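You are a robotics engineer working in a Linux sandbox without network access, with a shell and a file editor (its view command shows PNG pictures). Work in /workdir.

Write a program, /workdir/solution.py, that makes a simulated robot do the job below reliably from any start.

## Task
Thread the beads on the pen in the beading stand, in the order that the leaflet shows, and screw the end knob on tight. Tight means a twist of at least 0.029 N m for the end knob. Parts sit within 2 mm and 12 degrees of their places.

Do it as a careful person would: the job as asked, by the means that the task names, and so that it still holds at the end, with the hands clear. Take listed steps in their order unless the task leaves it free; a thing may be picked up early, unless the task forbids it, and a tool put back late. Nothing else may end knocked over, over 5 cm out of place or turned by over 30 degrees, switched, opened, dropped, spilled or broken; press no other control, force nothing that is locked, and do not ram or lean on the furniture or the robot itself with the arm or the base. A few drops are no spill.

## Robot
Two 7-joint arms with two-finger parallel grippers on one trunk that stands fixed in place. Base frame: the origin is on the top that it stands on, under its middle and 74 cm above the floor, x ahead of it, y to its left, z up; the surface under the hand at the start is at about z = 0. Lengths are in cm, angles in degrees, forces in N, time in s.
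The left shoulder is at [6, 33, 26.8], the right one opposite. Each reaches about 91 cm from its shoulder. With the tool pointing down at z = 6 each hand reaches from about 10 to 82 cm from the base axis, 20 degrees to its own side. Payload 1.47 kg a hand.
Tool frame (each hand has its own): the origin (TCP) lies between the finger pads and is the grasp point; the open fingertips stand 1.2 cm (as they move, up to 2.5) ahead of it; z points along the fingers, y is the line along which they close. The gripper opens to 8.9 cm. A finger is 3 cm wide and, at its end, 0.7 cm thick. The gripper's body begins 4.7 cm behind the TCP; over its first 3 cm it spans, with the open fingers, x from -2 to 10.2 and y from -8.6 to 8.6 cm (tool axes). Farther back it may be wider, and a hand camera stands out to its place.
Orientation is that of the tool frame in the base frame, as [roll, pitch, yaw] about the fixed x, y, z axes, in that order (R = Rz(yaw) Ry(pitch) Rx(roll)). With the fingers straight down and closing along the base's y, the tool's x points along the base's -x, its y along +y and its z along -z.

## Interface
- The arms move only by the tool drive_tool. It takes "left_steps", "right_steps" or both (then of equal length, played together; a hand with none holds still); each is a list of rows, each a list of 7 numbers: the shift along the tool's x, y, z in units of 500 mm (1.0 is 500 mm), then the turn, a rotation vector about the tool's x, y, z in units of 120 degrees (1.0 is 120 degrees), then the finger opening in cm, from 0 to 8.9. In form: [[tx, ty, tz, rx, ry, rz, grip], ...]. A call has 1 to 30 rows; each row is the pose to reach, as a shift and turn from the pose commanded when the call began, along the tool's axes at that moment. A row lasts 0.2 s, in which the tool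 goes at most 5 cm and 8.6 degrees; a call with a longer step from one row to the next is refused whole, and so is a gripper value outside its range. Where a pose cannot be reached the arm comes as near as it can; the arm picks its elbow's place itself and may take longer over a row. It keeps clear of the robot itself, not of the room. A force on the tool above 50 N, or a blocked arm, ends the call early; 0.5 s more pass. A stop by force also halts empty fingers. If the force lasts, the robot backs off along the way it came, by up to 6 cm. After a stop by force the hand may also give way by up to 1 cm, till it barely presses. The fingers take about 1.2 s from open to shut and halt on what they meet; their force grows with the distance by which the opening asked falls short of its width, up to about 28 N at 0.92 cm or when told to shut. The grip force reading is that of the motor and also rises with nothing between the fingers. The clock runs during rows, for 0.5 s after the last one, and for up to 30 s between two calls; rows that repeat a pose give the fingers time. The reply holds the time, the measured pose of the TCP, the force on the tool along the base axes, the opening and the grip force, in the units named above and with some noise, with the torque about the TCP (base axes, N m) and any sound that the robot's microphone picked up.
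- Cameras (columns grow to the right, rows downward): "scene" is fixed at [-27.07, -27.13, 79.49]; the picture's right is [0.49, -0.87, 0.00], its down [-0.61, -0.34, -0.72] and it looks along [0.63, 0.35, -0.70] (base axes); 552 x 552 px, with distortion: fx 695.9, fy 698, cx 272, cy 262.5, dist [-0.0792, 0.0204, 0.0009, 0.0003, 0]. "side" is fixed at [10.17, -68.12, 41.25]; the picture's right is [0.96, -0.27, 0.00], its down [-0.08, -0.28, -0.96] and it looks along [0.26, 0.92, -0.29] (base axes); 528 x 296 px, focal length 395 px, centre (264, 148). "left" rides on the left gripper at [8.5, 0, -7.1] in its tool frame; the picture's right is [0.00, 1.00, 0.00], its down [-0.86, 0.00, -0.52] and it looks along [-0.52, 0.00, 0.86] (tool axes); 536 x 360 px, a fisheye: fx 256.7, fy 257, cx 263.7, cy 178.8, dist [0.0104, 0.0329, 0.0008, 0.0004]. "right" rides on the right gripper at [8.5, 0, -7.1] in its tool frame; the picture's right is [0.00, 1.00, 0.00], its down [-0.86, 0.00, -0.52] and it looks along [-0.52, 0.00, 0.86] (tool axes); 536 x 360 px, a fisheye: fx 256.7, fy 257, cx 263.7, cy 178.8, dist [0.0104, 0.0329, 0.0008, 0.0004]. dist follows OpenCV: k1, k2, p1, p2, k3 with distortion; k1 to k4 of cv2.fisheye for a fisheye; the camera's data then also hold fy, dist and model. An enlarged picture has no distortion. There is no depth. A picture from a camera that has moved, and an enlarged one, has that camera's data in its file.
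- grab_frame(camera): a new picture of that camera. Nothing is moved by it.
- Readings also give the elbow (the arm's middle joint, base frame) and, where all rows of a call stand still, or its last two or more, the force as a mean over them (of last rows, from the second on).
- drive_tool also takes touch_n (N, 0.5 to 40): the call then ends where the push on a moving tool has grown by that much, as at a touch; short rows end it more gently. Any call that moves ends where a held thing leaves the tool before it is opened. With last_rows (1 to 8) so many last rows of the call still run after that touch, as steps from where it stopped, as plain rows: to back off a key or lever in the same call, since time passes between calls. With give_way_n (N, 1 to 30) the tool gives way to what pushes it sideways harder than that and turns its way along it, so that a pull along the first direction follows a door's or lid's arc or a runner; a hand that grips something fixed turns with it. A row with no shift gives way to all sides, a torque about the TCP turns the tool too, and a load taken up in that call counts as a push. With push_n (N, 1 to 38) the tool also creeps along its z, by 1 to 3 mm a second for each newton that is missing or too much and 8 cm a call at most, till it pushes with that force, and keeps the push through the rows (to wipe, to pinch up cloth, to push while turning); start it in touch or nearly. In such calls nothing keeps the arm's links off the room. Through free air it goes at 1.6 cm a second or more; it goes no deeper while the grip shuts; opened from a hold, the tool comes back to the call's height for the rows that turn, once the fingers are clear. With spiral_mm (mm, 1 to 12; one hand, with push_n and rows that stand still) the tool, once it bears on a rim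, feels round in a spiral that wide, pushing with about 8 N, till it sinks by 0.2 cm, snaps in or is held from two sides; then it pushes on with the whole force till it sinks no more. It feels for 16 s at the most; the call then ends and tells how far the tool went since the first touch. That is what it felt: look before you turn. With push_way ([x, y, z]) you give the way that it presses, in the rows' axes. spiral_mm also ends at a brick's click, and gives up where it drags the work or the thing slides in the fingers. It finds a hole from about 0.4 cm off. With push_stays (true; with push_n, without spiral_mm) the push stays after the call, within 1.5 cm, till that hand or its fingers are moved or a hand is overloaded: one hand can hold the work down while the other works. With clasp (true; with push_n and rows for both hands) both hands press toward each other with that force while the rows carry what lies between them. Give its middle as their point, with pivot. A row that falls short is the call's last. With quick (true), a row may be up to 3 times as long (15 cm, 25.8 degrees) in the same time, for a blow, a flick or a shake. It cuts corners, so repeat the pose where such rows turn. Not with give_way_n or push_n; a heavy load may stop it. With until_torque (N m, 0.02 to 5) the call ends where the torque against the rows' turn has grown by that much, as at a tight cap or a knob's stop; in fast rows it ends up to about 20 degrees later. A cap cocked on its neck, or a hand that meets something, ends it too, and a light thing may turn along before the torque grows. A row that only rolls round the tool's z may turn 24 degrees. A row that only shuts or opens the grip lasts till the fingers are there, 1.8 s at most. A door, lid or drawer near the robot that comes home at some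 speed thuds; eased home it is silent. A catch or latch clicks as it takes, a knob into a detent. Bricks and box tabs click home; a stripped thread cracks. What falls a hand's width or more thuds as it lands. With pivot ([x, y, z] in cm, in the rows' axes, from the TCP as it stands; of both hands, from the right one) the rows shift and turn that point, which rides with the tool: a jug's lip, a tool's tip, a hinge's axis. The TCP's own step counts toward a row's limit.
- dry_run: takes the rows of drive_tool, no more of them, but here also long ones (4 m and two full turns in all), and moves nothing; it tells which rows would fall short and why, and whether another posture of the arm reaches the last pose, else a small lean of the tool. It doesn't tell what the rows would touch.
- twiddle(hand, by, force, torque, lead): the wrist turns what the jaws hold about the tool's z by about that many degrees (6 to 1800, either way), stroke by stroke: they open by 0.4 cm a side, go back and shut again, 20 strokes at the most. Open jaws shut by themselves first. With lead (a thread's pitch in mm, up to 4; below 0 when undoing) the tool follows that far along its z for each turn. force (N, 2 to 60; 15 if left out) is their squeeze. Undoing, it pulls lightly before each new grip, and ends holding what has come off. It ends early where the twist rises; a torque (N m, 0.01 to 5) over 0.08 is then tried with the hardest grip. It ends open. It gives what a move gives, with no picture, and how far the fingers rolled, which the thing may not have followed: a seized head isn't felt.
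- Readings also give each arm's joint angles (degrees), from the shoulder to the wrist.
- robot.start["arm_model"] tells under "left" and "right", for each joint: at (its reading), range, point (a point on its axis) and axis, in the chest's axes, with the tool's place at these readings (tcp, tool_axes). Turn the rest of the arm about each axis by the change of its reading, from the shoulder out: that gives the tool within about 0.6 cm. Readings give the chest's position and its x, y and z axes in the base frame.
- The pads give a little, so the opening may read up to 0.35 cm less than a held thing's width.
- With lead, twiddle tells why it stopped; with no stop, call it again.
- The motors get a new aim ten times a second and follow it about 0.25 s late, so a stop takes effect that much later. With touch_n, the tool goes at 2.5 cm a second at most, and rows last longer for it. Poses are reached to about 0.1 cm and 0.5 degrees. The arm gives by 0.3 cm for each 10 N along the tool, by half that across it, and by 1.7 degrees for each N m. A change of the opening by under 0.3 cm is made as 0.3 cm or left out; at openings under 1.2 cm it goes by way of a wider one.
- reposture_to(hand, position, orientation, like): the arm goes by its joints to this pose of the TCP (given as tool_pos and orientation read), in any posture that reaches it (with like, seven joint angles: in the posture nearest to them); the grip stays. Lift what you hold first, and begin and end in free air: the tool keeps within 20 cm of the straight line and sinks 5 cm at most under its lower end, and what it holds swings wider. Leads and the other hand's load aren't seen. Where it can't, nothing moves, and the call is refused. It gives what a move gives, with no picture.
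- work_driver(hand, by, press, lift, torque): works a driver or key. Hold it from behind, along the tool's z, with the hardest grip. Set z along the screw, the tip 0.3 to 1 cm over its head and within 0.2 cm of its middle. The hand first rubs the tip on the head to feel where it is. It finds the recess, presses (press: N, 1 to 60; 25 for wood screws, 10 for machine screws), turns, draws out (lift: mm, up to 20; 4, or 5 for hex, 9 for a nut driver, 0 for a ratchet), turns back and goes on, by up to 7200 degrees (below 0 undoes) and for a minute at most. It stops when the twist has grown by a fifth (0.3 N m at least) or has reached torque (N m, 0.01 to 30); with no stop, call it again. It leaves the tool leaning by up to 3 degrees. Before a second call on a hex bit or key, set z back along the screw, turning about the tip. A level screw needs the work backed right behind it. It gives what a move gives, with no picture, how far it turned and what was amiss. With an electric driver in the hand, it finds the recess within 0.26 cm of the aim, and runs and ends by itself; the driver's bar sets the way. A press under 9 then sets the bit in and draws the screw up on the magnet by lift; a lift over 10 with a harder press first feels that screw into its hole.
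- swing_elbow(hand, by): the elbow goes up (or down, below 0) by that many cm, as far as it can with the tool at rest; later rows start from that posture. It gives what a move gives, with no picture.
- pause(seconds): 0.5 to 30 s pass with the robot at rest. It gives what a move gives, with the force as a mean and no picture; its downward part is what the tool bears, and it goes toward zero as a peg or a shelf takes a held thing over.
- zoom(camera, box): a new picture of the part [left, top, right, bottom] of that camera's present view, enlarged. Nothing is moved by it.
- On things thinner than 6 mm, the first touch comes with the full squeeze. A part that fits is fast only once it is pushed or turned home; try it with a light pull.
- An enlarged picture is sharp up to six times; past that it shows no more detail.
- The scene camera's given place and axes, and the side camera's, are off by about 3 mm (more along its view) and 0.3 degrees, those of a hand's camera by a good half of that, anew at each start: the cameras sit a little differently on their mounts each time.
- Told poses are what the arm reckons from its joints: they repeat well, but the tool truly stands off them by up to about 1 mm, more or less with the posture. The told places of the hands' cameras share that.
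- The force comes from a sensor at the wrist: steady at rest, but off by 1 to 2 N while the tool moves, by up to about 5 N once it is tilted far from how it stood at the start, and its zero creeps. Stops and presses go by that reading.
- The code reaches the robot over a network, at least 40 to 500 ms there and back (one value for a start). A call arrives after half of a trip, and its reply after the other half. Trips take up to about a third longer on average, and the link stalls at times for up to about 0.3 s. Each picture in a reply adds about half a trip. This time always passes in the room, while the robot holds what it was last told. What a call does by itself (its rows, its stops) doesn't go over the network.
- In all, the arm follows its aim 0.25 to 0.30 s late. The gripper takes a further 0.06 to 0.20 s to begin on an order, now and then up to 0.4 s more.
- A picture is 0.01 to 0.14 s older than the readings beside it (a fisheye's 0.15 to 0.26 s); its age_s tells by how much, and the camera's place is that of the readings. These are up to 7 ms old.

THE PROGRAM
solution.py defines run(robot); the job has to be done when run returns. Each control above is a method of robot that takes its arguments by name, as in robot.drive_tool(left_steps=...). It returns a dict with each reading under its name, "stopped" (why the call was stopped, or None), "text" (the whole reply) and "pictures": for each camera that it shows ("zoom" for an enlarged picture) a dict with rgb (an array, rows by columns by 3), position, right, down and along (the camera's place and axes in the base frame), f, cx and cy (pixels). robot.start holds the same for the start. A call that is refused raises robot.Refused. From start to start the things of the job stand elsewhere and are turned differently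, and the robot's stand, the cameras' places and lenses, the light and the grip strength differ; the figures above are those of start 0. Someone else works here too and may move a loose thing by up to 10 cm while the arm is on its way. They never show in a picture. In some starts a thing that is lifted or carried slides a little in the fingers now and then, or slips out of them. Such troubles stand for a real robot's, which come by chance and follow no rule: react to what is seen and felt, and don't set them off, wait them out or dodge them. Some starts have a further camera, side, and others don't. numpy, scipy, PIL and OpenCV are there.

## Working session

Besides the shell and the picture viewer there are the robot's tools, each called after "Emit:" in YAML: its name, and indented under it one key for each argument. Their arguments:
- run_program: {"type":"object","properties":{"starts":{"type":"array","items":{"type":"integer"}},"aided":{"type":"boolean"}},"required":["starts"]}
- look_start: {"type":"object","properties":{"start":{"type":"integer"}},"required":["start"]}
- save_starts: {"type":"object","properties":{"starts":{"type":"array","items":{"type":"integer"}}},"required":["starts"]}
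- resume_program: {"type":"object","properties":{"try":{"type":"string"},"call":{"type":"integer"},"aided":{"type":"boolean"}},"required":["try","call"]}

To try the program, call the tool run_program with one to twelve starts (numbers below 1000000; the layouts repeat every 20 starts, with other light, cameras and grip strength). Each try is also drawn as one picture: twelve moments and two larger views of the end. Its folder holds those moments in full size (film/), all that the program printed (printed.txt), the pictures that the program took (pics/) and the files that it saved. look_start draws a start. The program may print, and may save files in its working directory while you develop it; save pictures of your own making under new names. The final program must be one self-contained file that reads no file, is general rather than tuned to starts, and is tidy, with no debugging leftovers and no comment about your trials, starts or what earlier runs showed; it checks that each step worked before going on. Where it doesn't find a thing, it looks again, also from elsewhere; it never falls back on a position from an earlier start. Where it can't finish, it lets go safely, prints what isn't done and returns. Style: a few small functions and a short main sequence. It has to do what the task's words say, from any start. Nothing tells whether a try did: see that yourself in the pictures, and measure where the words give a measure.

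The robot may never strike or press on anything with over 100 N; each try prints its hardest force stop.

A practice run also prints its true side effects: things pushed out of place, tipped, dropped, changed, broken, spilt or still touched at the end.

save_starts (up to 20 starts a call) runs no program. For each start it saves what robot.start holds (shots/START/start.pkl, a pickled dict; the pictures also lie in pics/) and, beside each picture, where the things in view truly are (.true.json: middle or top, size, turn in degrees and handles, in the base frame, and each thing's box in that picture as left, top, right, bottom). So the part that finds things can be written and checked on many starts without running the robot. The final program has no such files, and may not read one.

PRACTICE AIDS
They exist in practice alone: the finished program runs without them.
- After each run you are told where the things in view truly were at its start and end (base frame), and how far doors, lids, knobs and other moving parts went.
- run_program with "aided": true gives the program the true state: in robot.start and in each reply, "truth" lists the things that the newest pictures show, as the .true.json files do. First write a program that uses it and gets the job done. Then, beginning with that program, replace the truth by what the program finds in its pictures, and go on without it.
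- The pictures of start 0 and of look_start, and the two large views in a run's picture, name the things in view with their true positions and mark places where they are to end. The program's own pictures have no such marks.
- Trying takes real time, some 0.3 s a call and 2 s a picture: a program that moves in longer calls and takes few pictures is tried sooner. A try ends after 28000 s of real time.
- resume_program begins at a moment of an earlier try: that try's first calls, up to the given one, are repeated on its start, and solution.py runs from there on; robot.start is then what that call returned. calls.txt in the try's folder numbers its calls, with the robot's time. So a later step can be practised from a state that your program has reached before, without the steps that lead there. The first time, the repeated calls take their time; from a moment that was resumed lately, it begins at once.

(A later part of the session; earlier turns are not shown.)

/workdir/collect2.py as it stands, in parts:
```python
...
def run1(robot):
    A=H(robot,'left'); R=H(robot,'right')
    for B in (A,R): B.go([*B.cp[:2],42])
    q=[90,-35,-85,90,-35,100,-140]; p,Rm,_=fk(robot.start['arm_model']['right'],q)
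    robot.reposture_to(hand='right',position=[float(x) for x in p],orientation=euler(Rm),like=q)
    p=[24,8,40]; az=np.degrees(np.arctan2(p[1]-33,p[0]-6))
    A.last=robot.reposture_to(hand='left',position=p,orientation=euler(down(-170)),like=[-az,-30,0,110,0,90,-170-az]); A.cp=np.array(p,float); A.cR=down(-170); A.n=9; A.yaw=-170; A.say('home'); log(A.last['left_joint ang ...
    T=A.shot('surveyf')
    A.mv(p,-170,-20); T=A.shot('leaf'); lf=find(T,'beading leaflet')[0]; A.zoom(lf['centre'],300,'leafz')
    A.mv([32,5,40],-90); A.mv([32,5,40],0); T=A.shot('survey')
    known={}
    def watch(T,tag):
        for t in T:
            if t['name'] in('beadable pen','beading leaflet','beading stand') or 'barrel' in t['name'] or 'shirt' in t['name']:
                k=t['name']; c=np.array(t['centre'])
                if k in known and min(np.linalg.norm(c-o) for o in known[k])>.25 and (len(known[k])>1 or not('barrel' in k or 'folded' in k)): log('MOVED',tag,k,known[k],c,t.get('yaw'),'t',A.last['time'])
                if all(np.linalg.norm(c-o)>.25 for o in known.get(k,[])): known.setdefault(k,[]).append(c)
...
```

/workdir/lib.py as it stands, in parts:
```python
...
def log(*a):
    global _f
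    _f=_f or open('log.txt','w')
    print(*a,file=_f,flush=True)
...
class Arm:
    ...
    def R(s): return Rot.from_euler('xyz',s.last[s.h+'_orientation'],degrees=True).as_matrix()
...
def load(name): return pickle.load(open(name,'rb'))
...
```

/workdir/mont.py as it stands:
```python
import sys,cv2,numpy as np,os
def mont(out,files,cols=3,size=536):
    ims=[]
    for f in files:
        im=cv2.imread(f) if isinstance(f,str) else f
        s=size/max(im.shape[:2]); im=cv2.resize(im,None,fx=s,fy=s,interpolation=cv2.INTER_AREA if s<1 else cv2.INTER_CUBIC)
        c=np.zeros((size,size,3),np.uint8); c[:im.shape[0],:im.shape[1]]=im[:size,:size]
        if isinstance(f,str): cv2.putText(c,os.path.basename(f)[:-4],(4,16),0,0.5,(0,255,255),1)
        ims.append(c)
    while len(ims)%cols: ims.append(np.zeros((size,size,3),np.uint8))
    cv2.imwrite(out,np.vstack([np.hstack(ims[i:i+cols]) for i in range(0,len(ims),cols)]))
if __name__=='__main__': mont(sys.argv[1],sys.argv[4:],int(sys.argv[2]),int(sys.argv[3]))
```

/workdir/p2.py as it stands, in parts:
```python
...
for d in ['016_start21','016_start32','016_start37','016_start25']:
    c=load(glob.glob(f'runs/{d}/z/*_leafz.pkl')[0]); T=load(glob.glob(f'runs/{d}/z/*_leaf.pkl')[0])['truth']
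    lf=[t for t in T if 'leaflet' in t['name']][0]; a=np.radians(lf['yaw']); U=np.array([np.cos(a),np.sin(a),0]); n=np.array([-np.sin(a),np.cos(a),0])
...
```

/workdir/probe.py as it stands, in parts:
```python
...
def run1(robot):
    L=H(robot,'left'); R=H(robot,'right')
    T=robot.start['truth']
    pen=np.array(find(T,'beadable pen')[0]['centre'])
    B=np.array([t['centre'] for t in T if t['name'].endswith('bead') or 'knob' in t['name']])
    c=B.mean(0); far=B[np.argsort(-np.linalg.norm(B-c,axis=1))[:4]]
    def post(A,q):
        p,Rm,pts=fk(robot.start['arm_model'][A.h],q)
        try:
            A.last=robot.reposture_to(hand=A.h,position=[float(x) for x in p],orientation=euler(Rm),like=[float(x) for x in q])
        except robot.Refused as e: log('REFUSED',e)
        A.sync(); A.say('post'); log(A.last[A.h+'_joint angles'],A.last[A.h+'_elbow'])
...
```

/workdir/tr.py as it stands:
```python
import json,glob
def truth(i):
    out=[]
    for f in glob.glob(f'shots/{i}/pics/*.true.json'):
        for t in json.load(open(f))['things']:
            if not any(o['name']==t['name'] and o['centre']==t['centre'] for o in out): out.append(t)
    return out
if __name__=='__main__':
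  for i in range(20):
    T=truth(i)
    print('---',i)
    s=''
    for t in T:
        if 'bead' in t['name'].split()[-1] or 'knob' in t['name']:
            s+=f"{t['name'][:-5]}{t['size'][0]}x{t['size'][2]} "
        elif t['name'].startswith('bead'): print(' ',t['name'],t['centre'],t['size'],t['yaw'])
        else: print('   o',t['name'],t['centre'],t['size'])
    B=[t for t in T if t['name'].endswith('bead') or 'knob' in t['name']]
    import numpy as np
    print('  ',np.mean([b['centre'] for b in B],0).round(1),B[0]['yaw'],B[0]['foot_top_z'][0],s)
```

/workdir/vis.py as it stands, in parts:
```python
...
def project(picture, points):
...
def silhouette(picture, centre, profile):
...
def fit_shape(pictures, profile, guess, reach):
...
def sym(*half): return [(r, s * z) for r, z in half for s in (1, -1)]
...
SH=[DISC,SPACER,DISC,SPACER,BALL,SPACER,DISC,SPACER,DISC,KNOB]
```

View /workdir/v/a.png

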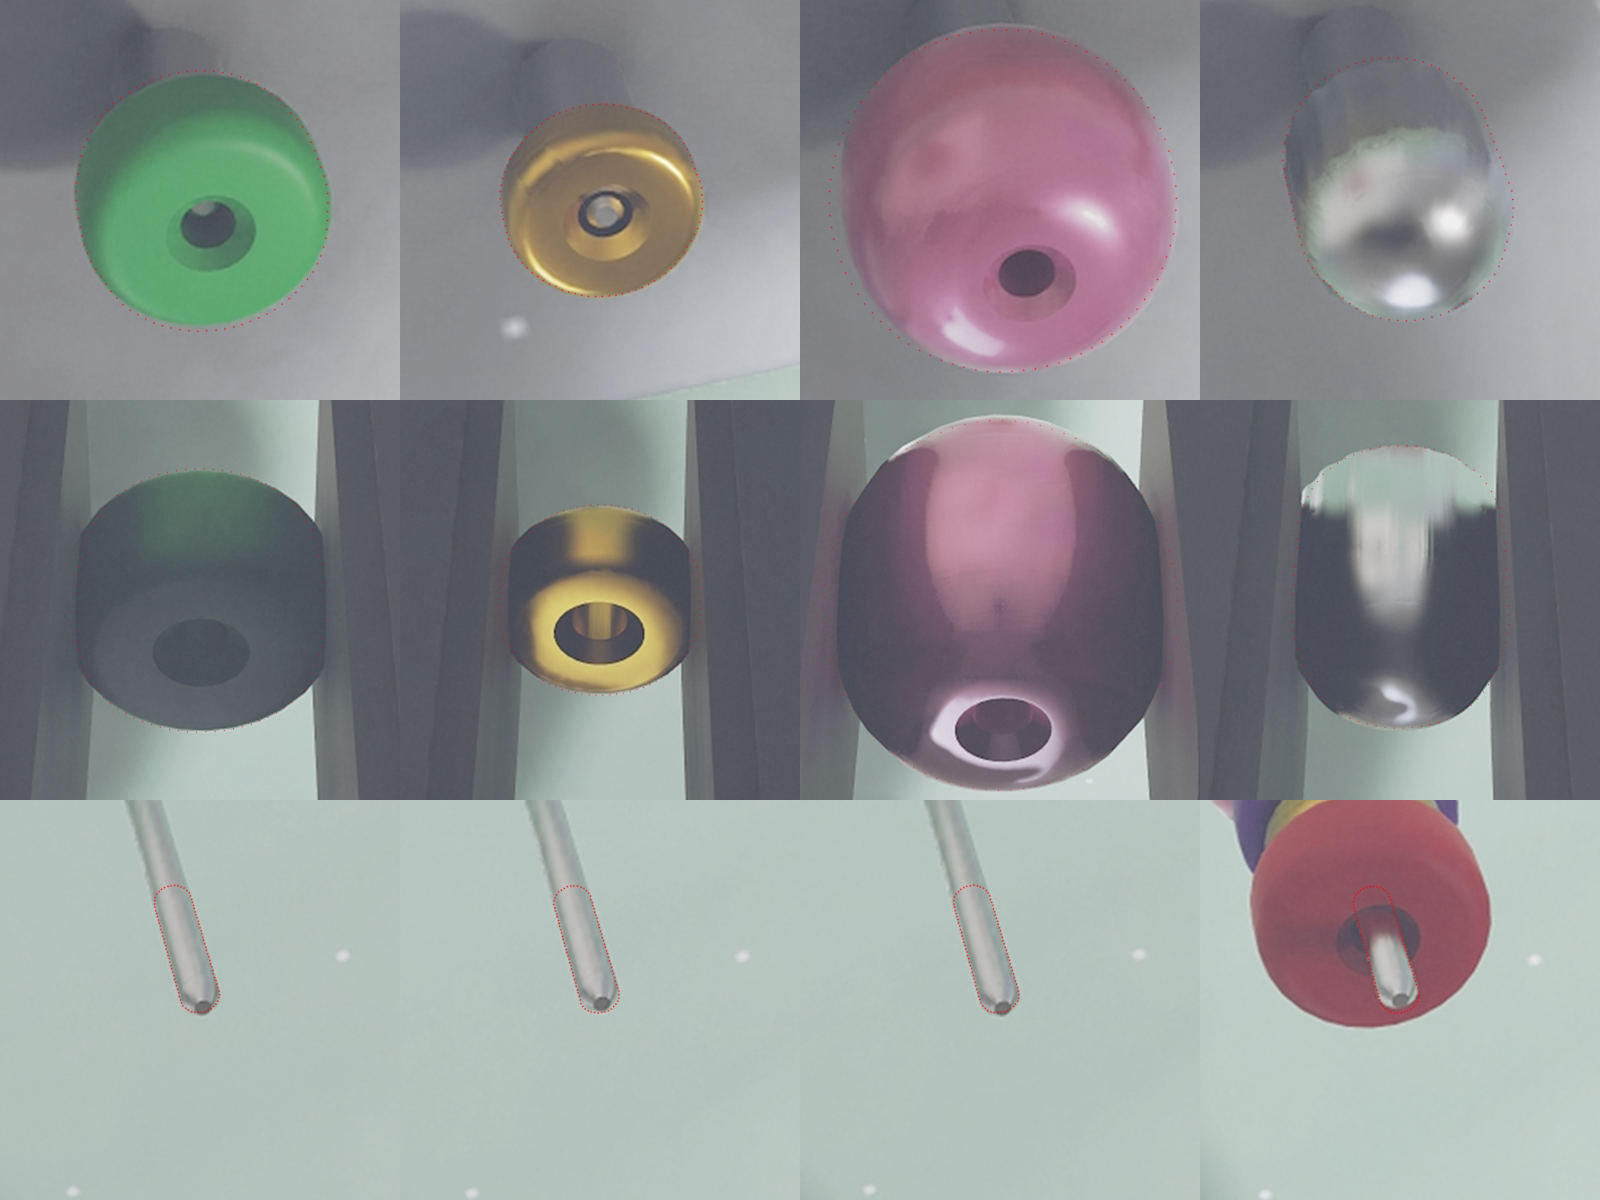

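```bash
cd /workdir && nproc && cat > p4.py <<'E'
from lib import load,Rot
import glob,time,sys,re,pickle
import vis
from vis import *
from scipy.optimize import minimize
np.set_printoptions(suppress=True,precision=3,linewidth=200)
RUNS=['016_start21','016_start32','016_start37','016_start25','014_start24']
def grip_pose(run,i):
    L=open(f'runs/{run}/log.txt').read().split('\n'); k=[n for n,l in enumerate(L) if l.startswith(f'INHAND {i} grip')]
    if not k: return None
    m=re.search(r'-> \[(.*?)\] \[(.*?)\]',L[k[0]-1]); return np.array(m[1].split(),float),Rot.from_euler('xyz',np.array(m[2].split(','),float),degrees=True).as_matrix()
def data(ids):
    out=[]
    for run in RUNS:
        for i in ids:
            f=sorted(glob.glob(f'runs/{run}/z/*_part{i}.pkl')); h=glob.glob(f'runs/{run}/z/*_hand{i}.pkl')
            if len(f)<2 or not h: continue
            out.append(dict(run=run,i=i,part=[load(x) for x in f[-2:]],hand=load(h[0]),grip=grip_pose(run,i),rod=[load(x) for x in sorted(glob.glob(f'runs/{run}/z/*_rod{i}.pkl'))]))
    return out
def fast(c,P,prof):
    if 'g' not in c:
        im=cv2.GaussianBlur(c['rgb'].astype(np.float32),(0,0),1.2); c['g']=[np.gradient(im,axis=a) for a in (1,0)]
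    pts,n=silhouette(c,P.mean(0),prof); px=project(c,P[:,None]+pts)
    gx,gy=(cv2.remap(g,px,None,cv2.INTER_LINEAR) for g in c['g']); nx,ny=n.T[:,:,None].astype(np.float32)
    a=np.linalg.norm(gx*nx+gy*ny,axis=2); b=np.linalg.norm(gx*ny-gy*nx,axis=2); return ((a-b)/(a+b+3)).mean(1)
G=np.stack(np.meshgrid(*[np.arange(-2,3)*.012]*3),-1).reshape(-1,3)
def refine(cs,P,prof):
    s=np.mean([fast(c,P+G,prof) for c in cs],0); return (P+G)[s.argmax()],s.max()
def inhand(d): p,R=d['grip']; q=R.T@(d['P']-p); c=d['hand']; return c['p']+c['R']@q
M={'disc':([0,2,6,8],lambda x:sym((x[0],x[1]),(x[2],x[3]),(x[4],x[5])),[.75,.1,.735,.3,.66,.39]),
 'spacer':([1,3,5,7],lambda x:sym((x[0],x[1]),(x[2],x[3]),(x[4],x[5])),[.6,.08,.58,.19,.52,.25]),
 'ball':([4],lambda x:sym((x[0],.12),(x[1],.38),(x[2],.62),(x[3],.8),(x[4],x[5])),[1.0,.95,.83,.68,.5,.9]),
 'knob':([9],lambda x:[(x[0],-.7),(x[1],-.6),(x[1],x[2]),(x[3],.4),(x[4],.58),(x[5],.7)],[.6,.63,.15,.58,.42,.15]),
 'rod':([0,1,2,3,4,5,6],lambda x:[(x[0],-1.2),(x[0],-x[1]),(x[2],0)],[.12,.2,.05])}
def work(name):
    cv2.setNumThreads(1)
    ids,f,x=M[name]; D=[d for d in data(ids) if not(d['run']=='016_start21' and d['i']>=8)]; x=np.array(x)
    if name=='rod': D=D[::2]
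    for it in range(3):
        for d in D:
            cs=d['rod' if name=='rod' else 'part']
            d['P'],_=fit_shape(cs,f(x),d.get('P',np.r_[cs[0]['P'][:2],17 if name=='rod' else cs[0]['P'][2]]),(.5,.5,.5) if it==0 else (.1,.1,.1))
        def cost(x):
            s=0
            for d in D:
                s+=refine(d['rod' if name=='rod' else 'part'],d['P'],f(x))[1]
                if name!='rod':
                    c=d['hand']; H=inhand(d)+np.outer(np.arange(-12,13)*.01,c['R'][:,1]); H=(H[:,None]+np.outer(np.arange(-4,5)*.01,c['down'])).reshape(-1,3)
                    s+=fast(c,H,f(x)).max()
            return -s/len(D)
        r=minimize(cost,x,method='Nelder-Mead',options=dict(maxfev=120,initial_simplex=np.vstack([x,x+np.eye(len(x))*.02/(1+it)]))); x=r.x
    print(name,len(D),x,r.fun,flush=True)
if __name__=='__main__':
    from multiprocessing import Pool
    Pool(5).map(work,list(M))
E
time OMP_NUM_THREADS=1 python p4.py
```

```text
2
knob 2 [0.606 0.61  0.183 0.59  0.477 0.14 ] -0.9259442687034607
ball 3 [0.985 0.968 0.864 0.697 0.493 0.881] -1.138284683227539
rod 13 [0.117 0.088 0.038] -0.6088159084320068
disc 14 [0.738 0.138 0.732 0.265 0.674 0.337] -1.0810567140579224
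spacer 14 [0.585 0.116 0.576 0.192 0.545 0.236] -1.1345409154891968
real	0m49.699s
user	1m32.193s
sys	0m3.922s
```

```bash
cd /workdir && python - <<'E'
s=open('vis.py').read()
a=s.index('DISC='); b=s.index('SH=')
s=s[:a]+"""DISC=sym((.74,.14),(.73,.265),(.675,.34))
SPACER=sym((.585,.115),(.575,.19),(.545,.235))
BALL=sym((.985,.12),(.968,.38),(.864,.62),(.697,.8),(.493,.88))
KNOB=[(.606,-.7),(.61,.18),(.59,.4),(.477,.58),(.14,.7)]
ROD=[(.117,-1.2),(.117,-.1),(.04,0)]
"""+s[b:]
open('vis.py','w').write(s)
E
cat > p5.py <<'E'
from p4 import *
np.set_printoptions(precision=2,sign=' ',floatmode='fixed')
for d in sorted(data(range(10)),key=lambda d:d['run']):
    i=d['i']; cs=d['part']; d['P'],s=fit_shape(cs,SH[i],cs[0]['P'],(.6,.6,.6))
    c=d['hand']; H=inhand(d); Q,s2=fit_shape([c],SH[i],H+[.1,.1,.1],(.6,.6,.6))
    r=d['rod']; g=np.r_[r[0]['P'][:2],17]; T,s3=fit_shape(r,ROD,g,(.6,.6,.6))
    print(d['run'][-2:],i,'part',cs[0]['R'].T@(d['P']-cs[0]['P']),f'{s:.2f}','hand',c['R'].T@(Q-H),f'{s2:.2f} y {(c["R"].T@(Q-c["p"]))[1]:.2f}','rod',T,f'{s3:.2f}')
E
python p5.py
```

```text
24 0 part [ 0.16 -0.02  0.02] 0.64 hand [ 0.04 -0.04 -0.13] 0.71 y -0.05 rod [ 18.19  27.39  17.02] 0.56
24 1 part [ 0.25 -0.03 -0.10] 0.64 hand [-0.03 -0.08  0.02] 0.69 y -0.04 rod [ 18.07  27.16  17.03] 0.56
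24 2 part [ 0.28  0.07 -0.09] 0.64 hand [-0.02 -0.13 -0.02] 0.73 y -0.06 rod [ 18.08  27.59  16.94] 0.58
21 0 part [ 0.11  0.07 -0.10] 0.71 hand [-0.09  0.03  0.16] 0.59 y 0.03 rod [ 17.95  22.35  17.12] 0.62
21 1 part [ 0.07  0.08 -0.04] 0.65 hand [-0.04  0.01 -0.01] 0.56 y 0.11 rod [ 17.95  22.37  17.12] 0.60
21 2 part [ 0.13  0.05 -0.16] 0.60 hand [-0.12  0.01  0.13] 0.61 y 0.01 rod [ 17.93  22.30  17.15] 0.63
21 3 part [ 0.19  0.10 -0.10] 0.68 hand [-0.08 -0.02  0.08] 0.56 y 0.09 rod [ 17.97  22.32  17.16] 0.62
21 4 part [ 0.21  0.03 -0.18] 0.63 hand [-0.14  0.02  0.14] 0.68 y 0.04 rod [ 17.97  22.31  17.18] 0.61
21 5 part [ 0.15 -0.01 -0.08] 0.66 hand [ 0.04 -0.07 -0.04] 0.56 y 0.03 rod [ 17.96  22.30  17.11] 0.62
21 6 part [ 0.07  0.09 -0.05] 0.63 hand [-0.10 -0.06  0.10] 0.62 y 0.10 rod [ 18.00  22.30  17.16] 0.61
21 7 part [ 0.17  0.01 -0.09] 0.69 hand [-0.12 -0.13  0.13] 0.56 y -0.02 rod [ 17.93  22.29  17.04] 0.58
21 8 part [ 0.17  0.00 -0.08] 0.74 hand [-0.06  0.02 -0.10] 0.56 y 0.05 rod [ 17.99  22.35  17.09] 0.64
21 9 part [ 0.13  0.03 -0.16] 0.36 hand [-0.12 -0.08 -0.24] 0.66 y 0.07 rod [ 17.98  22.27  17.32] 0.48
25 0 part [ 0.03 -0.07  0.32] 0.61 hand [-0.10  0.15  0.09] 0.61 y 0.03 rod [ 18.01  27.58  16.65] 0.59
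25 1 part [-0.04 -0.06  0.31] 0.63 hand [-0.07  0.13  0.13] 0.66 y 0.01 rod [ 18.02  27.57  16.64] 0.59
32 0 part [-0.11  0.02  0.37] 0.61 hand [-0.06  0.08  0.04] 0.56 y 0.08 rod [ 22.92   7.44  16.64] 0.62
32 1 part [ 0.05  0.07  0.28] 0.69 hand [-0.00  0.06  0.02] 0.57 y 0.09 rod [ 22.91   7.46  16.65] 0.60
32 2 part [-0.06  0.10  0.28] 0.61 hand [-0.08  0.01  0.06] 0.56 y 0.10 rod [ 22.94   7.37  16.76] 0.60
32 3 part [-0.02  0.02  0.30] 0.68 hand [-0.04  0.07  0.05] 0.58 y 0.07 rod [ 22.95   7.51  16.58] 0.61
32 4 part [-0.13  0.10  0.37] 0.59 hand [ 0.05  0.05 -0.08] 0.66 y 0.06 rod [ 22.95   7.46  16.65] 0.62
32 5 part [-0.08  0.06  0.43] 0.53 hand [ 0.04  0.03 -0.11] 0.57 y 0.12 rod [ 22.97   7.43  16.68] 0.60
32 6 part [-0.04  0.02  0.31] 0.60 hand [-0.04  0.21  0.06] 0.53 y 0.11 rod [ 22.93   7.43  16.64] 0.59
32 7 part [-0.08  0.08  0.44] 0.50 hand [ 0.05  0.02 -0.11] 0.58 y 0.03 rod [ 22.98   7.50  16.59] 0.60
32 8 part [-0.17  0.14  0.46] 0.65 hand [ 0.08  0.05 -0.08] 0.59 y 0.11 rod [ 23.01   7.48  16.59] 0.64
32 9 part [-0.05  0.07  0.26] 0.37 hand [ 0.04 -0.01 -0.04] 0.55 y 0.09 rod [ 22.96   7.41  16.93] 0.46
37 0 part [-0.09 -0.03 -0.14] 0.65 hand [ 0.06 -0.03 -0.22] 0.60 y -0.05 rod [ 13.09  17.52  17.29] 0.63
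37 1 part [ 0.01 -0.03 -0.24] 0.45 hand [-0.04 -0.02 -0.04] 0.53 y -0.08 rod [ 13.03  17.54  17.22] 0.64
37 2 part [ 0.17 -0.04 -0.37] 0.46 hand [-0.10 -0.01  0.05] 0.60 y -0.04 rod [ 13.08  17.54  17.27] 0.61
37 3 part [ 0.06 -0.04 -0.30] 0.64 hand [ 0.01 -0.04 -0.17] 0.54 y -0.06 rod [ 13.11  17.51  17.36] 0.63
37 4 part [-0.01 -0.10 -0.26] 0.55 hand [ 0.09  0.08 -0.13] 0.64 y -0.04 rod [ 13.06  17.52  17.26] 0.62
37 5 part [ 0.07 -0.01 -0.28] 0.60 hand [ 0.04 -0.02 -0.04] 0.55 y -0.05 rod [ 13.06  17.57  17.22] 0.61
37 6 part [-0.17 -0.06 -0.04] 0.57 hand [ 0.16  0.02 -0.31] 0.61 y -0.05 rod [ 13.09  17.53  17.29] 0.62
37 7 part [-0.05 -0.17 -0.28] 0.54 hand [ 0.11  0.11 -0.14] 0.55 y -0.04 rod [ 13.09  17.50  17.29] 0.61
37 8 part [ 0.02 -0.10 -0.21] 0.67 hand [ 0.05  0.07 -0.10] 0.61 y -0.05 rod [ 13.14  17.52  17.27] 0.66
37 9 part [ 0.14 -0.10 -0.39] 0.39 hand [-0.09  0.06  0.04] 0.57 y -0.03 rod [ 13.08  17.52  17.41] 0.44
```

```bash
cd /workdir && cat >> vis.py <<'E'

def flatten(picture, centre, across, up, half, res):
    steps = np.arange(-half * res, half * res + 1) / res
    points = centre + steps[:, None, None] * across + steps[None, :, None] * up
    return cv2.remap(picture["rgb"], project(picture, points), None, cv2.INTER_LINEAR).astype(np.float32), points

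def heading(yaw):
    return np.array([np.cos(np.radians(yaw)), np.sin(np.radians(yaw)), 0])

X,Y,Z=np.eye(3)
def bare_table(picture, centre, half, res):
    image, points = flatten(picture, centre, X, Y, half, res)
    green = np.log(image + 8) @ np.float32([-0.5, 1, -0.5])
    seen = image.any(2)
    bare = np.clip(1 + (cv2.GaussianBlur(green, (0, 0), 0.7) - np.percentile(green[seen], 70)) / 0.1 + .2, 0, 1)
    return np.where(seen, bare, 0.5).astype(np.float32), points

OUT={'board':(.8,13,5,0,99,range(0,180,4)),'stand':(.8,0,0,4.6,99,[0]),'leaflet':(0,21,1.5,0,1,range(-135,-44,3))}
def match(bare, points, res, length, width, radius, back, yaws):
    steps = np.arange(-int((length + radius + 2) * res), int((length + radius + 2) * res) + 1) / res
    best = (-1,)
    for yaw in yaws:
        c, s, _ = heading(yaw)
        u, v = steps[:, None] * c + steps * s, steps * c - steps[:, None] * s
        outside = np.hypot(u, v) - radius if radius else np.maximum(abs(u) - length, abs(v) - width)
        kernel = np.clip(outside * res, -1, 1) * (abs(outside) < 1.3) * (v < back)
        kernel = np.where(kernel > 0, kernel / kernel[kernel > 0].sum(), kernel / -kernel[kernel < 0].sum())
        scores = cv2.filter2D(bare, -1, kernel.astype(np.float32))
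        at = np.unravel_index(scores.argmax(), scores.shape)
        best = max(best, (scores[at], yaw, tuple(points[at])))
    return best
E
cat > p6.py <<'E'
from lib import load
import glob,time
from vis import *
from mont import mont
np.set_printoptions(suppress=True,precision=2,linewidth=200)
ims=[]
for f in sorted(glob.glob('runs/0[1-9]*/z/*_survey*.pkl')):
    c=load(f); T={t['name']:t for t in c['truth']}; s=f[5:-4].replace('/z/','')
    t0=time.time()
    for k,n in (('board','bead board'),('stand','beading stand'),('leaflet','beading leaflet')):
        z,*o,yaws=OUT[k]
        b,p=bare_table(c,np.array([32,3,z]),45,3)
        b[p[...,0]<3]=.5
        sc,yaw,P=match(b,p,3,*o,yaws)
        e=''
        if n in T:
            d=np.array(P)-T[n]['centre']; dy=(yaw-T[n]['yaw']+90)%180-90 if k!='stand' else 0
            if k=='leaflet': d=np.array([d@heading(yaw),d@heading(yaw+90)])
            e=f'{d[:2]} {dy:.0f}'
        s+=f' | {k} {sc:.2f} {e}'
    ims.append(cv2.cvtColor((b[::-1,::-1]*255).astype(np.uint8),8)); print(s,round(time.time()-t0,2))
mont('v/a.png',ims[:15],5,300)
E
python p6.py
```

```text
010_start12003_survey | board 0.34 [ 19.37 -24.03] -88 | stand 0.56 [ 18.  -27.5] 0 | leaflet 0.37 [25.41 -5.57] -7 0.31
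010_start4003_survey | board 0.67 [-0.1  0.3] 0 | stand 0.58  | leaflet 0.60 [-3.4 -8.4] 0 0.31
014_start24001_surveyf | board 0.57 [-0.43 -0.37] 0 | stand 0.69  | leaflet 0.73 [ 0.93 -8.07] 0 0.3
014_start24004_survey | board 0.77 [ 0.23 -0.03] 0 | stand 0.74  | leaflet 0.75 [ 0.93 -7.73] 0 0.3
016_start21001_surveyf | board 0.60 [-0.43  0.03] 0 | stand 0.82  | leaflet 0.74 [ 53.2  -14.37] -21 0.3
016_start21004_survey | board 0.88  | stand 0.69  | leaflet 0.81 [ 53.2  -15.37] -21 0.3
016_start22001_surveyf | board 0.86 [-0.07 -0.07] 0 | stand 0.84 [ 0.   -0.17] 0 | leaflet 0.79  0.29
016_start25001_surveyf | board 0.73 [ 0.1  -0.13] 0 | stand 0.60  | leaflet 0.65 [-0.1  -8.03] 0 0.29
016_start25004_survey | board 0.68 [0.1 0.2] 0 | stand 0.59  | leaflet 0.65 [-0.1  -8.03] 0 0.29
016_start27001_surveyf | board 0.87  | stand 0.72 [-0.33 -0.5 ] 0 | leaflet 0.79  0.3
016_start32001_surveyf | board 0.80  | stand 0.67 [0.   0.17] 0 | leaflet 0.74 [ 0.21 -8.09] -1 0.32
016_start32004_survey | board 0.88  | stand 0.69 [0.33 0.17] 0 | leaflet 0.59 [ 2.82 -8.6 ] 2 0.31
016_start37001_surveyf | board 0.64  | stand 0.61 [ 0.   -0.17] 0 | leaflet 0.77 [ 57.97 -18.67] -3 0.3
016_start37004_survey | board 0.68  | stand 0.66  | leaflet 0.70 [ 59.63 -20.  ] -3 0.3
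```

View /workdir/v/a.png

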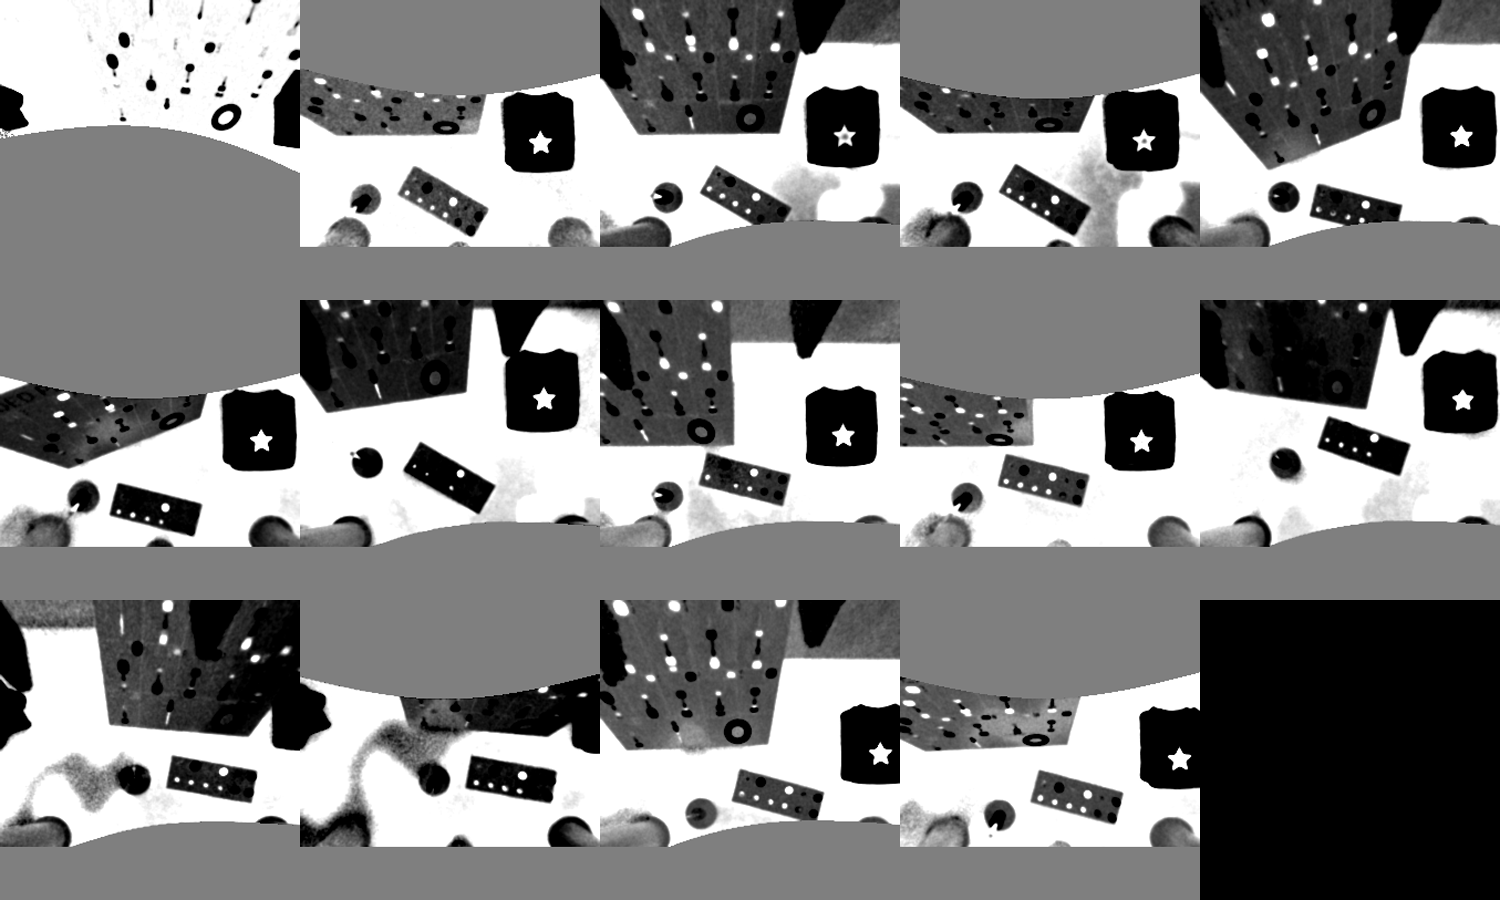

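```bash
cd /workdir && python - <<'E'
s=open('vis.py').read()
a=s.index("    bare = np.clip"); b=s.index("OUT=")
s=s[:a]+"""    green = cv2.GaussianBlur(green, (0, 0), 0.7) - np.percentile(green[seen], 70)
    bare = np.interp(green, [-0.36, -0.24, -0.11, -0.03], [0, -0.5, -0.5, 0.5])
    return (bare * seen).astype(np.float32), points

"""+s[b:]
s=s.replace("cv2.filter2D(bare, -1, kernel.astype(np.float32))","cv2.filter2D(bare, -1, kernel.astype(np.float32),borderType=cv2.BORDER_CONSTANT)")
s+='''
def hue(rgb):
    a = rgb @ np.float32([1, -0.5, -0.5]); b = rgb @ np.float32([0, 0.866, -0.866])
    return np.degrees(np.arctan2(b, a)), np.hypot(a, b) / (rgb.max(-1) + 1e-3)
'''
open('vis.py','w').write(s)
E
cat > p6.py <<'E'
from lib import load
from tr import truth
import glob,time,re
from vis import *
np.set_printoptions(suppress=True,precision=1,linewidth=200)
for f in sorted(glob.glob('runs/01[4-9]*/z/*_survey*.pkl')):
    c=load(f); lay=int(re.search(r'start(\d+)',f)[1])%20; TT=truth(lay); T={t['name']:t for t in TT}; s=f[5:-4].replace('/z/','')
    for k,n in (('board','bead board'),('stand','beadable pen'),('leaflet','beading leaflet')):
        z,*o,yaws=OUT[k]
        b,p=bare_table(c,np.array([32,3,z]),45,3)
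        b[p[...,0]<3]=0
        sc,yaw,P=match(b,p,3,*o,yaws)
        b[np.linalg.norm((p-P)[...,:2],axis=2)<{'board':15,'stand':6,'leaflet':24}[k]]=0
        sc2,_,P2=match(b,p,3,*o,yaws)
        e=''
        if n in T:
            d=np.array(P)-T[n]['centre']; dy=(yaw-T[n]['yaw']+90)%180-90 if k!='stand' else 0
            if k=='leaflet': d=np.array([d@heading(yaw),d@heading(yaw+90)])
            e=f'{d[:2]} {dy:.0f}'
        s+=f' | {k} {sc:.2f}/{sc2:.2f} {e}'
    print(s)
for f in sorted(glob.glob('runs/01[4-9]*/z/*_boardz.pkl')):
    c=load(f); T=load(glob.glob(f.rsplit('/',1)[0]+'/*_board.pkl')[0])['truth']; s=''
    im,_=flatten(c,np.r_[c['P'][:2],.8],X,Y,3,8); white=np.median(im.reshape(-1,3),0); white/=white.mean()
    for t in T:
        if t['name'].endswith(('bead','knob')):
            im,_=flatten(c,np.array(t['centre']),X,Y,.5,16); h,sa=hue(np.median(im.reshape(-1,3),0)/white); s+=f' {h:4.0f}/{sa:.2f}'
    print(s,white.round(2).tolist().__repr__()[:0])
for f in sorted(glob.glob('runs/01[4-9]*/z/*_leafz.pkl')):
    c=load(f); T=load(glob.glob(f.rsplit('/',1)[0]+'/*_leaf.pkl')[0])['truth']; lf=[t for t in T if 'leaflet' in t['name']][0]; s=''
    U=heading(lf['yaw']); n=heading(lf['yaw']+90); V=n*.5+Z*.866; o=np.r_[lf['centre'][:2],0]-9.75*n
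    for k in range(1,11):
        P=o+U*(-13.3+7.97*(k%5))+V*(26.5-8.85*(k//5)); im,_=flatten(c,P,U,V,2,10); white=np.percentile(im.reshape(-1,3),60,axis=0)
        bl=cv2.GaussianBlur(im/white,(0,0),2.5); h,sa=hue(bl); at=np.unravel_index((sa*bl.max(-1)).argmax(),sa.shape); s+=f' {h[at]:4.0f}/{sa[at]:.2f}({at[0]-20},{at[1]-20})'
    print(s)
E
python p6.py
```

```text
014_start24001_surveyf | board 0.63/0.37  | stand 0.74/0.39 [-0.3 -0.2] 0 | leaflet 0.76/0.39 [ 0.6 -8.1] 0
014_start24004_survey | board 0.85/0.47  | stand 0.81/0.42 [0.3 0.2] 0 | leaflet 0.79/0.37 [ 0.9 -7.7] 0
016_start21001_surveyf | board 0.66/0.36  | stand 0.89/0.34 [-0.3  0.2] 0 | leaflet 0.69/0.36 [ 1.  -8.3] 0
016_start21004_survey | board 0.91/0.37  | stand 0.78/0.44 [0.3 0.2] 0 | leaflet 0.75/0.61 [ 1.1 -8. ] 0
016_start22001_surveyf | board 0.91/0.41 [-0.1 -0.1] 0 | stand 0.88/0.38 [ 0.  -0.2] 0 | leaflet 0.84/0.50 [-0.2 -7.9] 1
016_start25001_surveyf | board 0.79/0.31  | stand 0.64/0.41 [ 0.  -0.2] 0 | leaflet 0.64/0.47 [ 0.2 -8. ] 0
016_start25004_survey | board 0.74/0.29  | stand 0.64/0.41 [0.  0.2] 0 | leaflet 0.63/0.36 [-0.1 -8. ] 0
016_start27001_surveyf | board 0.89/0.38  | stand 0.81/0.39 [-0.3 -0.5] 0 | leaflet 0.82/0.51 [-5.5 -8.2] -1
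016_start32001_surveyf | board 0.85/0.33  | stand 0.71/0.45 [0.  0.2] 0 | leaflet 0.78/0.39 [ 0.2 -8.1] -1
016_start32004_survey | board 0.91/0.32  | stand 0.72/0.44 [0.3 0.2] 0 | leaflet 0.59/0.36 [ 2.8 -8.6] 2
016_start37001_surveyf | board 0.67/0.34  | stand 0.67/0.37 [ 0.  -0.2] 0 | leaflet 0.48/0.42 [ 0.2 -8. ] 0
016_start37004_survey | board 0.71/0.32  | stand 0.71/0.41 [-0.3  0.5] 0 | leaflet 0.59/0.38 [-3.1 -7.8] 0
  130/0.49   36/0.36 -143/0.52   38/0.38  -31/0.35   36/0.39  -86/0.35   37/0.41   -3/0.53  -98/0.00   11/0.03 -125/0.06 
  129/0.50   36/0.44 -135/0.56   38/0.41  -24/0.39   32/0.40  -95/0.44   37/0.42   -3/0.60   36/0.06   24/0.07 -129/0.09 
  132/0.46   42/0.43 -136/0.53   41/0.44  -18/0.41   40/0.38  -92/0.41   34/0.36   -2/0.55   47/0.07   38/0.08 -129/0.10 
  132/0.45   39/0.42 -135/0.53   34/0.40  -11/0.42   31/0.34  -94/0.42   30/0.31   -2/0.66   36/0.11   42/0.12 -127/0.17 
  129/0.50   42/0.47 -144/0.47   45/0.45  -23/0.40   36/0.42  -91/0.42   38/0.43   -2/0.57   46/0.00   31/0.05 -125/0.11 
  144/0.34(3,0)   33/0.38(4,0) -132/0.48(6,1)   33/0.39(7,1)  -24/0.48(1,0)   33/0.37(3,-1) -106/0.38(5,0)   35/0.40(7,0)   -6/0.53(8,1) -152/0.07(-12,-1)
  145/0.34(2,0)   34/0.37(3,0) -133/0.48(4,0)   33/0.38(5,0)  -24/0.48(0,1)   34/0.37(1,0) -109/0.38(3,0)   34/0.36(4,0)  -10/0.47(5,0) -152/0.07(-13,0)
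  132/0.39(5,0)   41/0.45(5,0) -132/0.51(6,0)   40/0.44(7,0)  -24/0.48(4,1)   39/0.43(5,0) -101/0.41(6,1)   40/0.44(6,1)   -4/0.54(7,2) -140/0.04(-20,14)
  145/0.29(4,-2)   32/0.28(5,-2) -130/0.40(6,-1)   46/0.46(6,-2)  -22/0.43(3,0)   32/0.25(4,-1) -107/0.31(5,-1)   45/0.42(5,-1)    2/0.54(6,-1) -154/0.06(-9,0)
  136/0.41(5,4)   38/0.45(6,3) -132/0.54(8,3)   38/0.45(9,3)  -24/0.50(3,5)   37/0.44(4,4) -104/0.43(6,4)   38/0.44(8,3)   -6/0.57(9,2) -154/0.05(-11,5)
```

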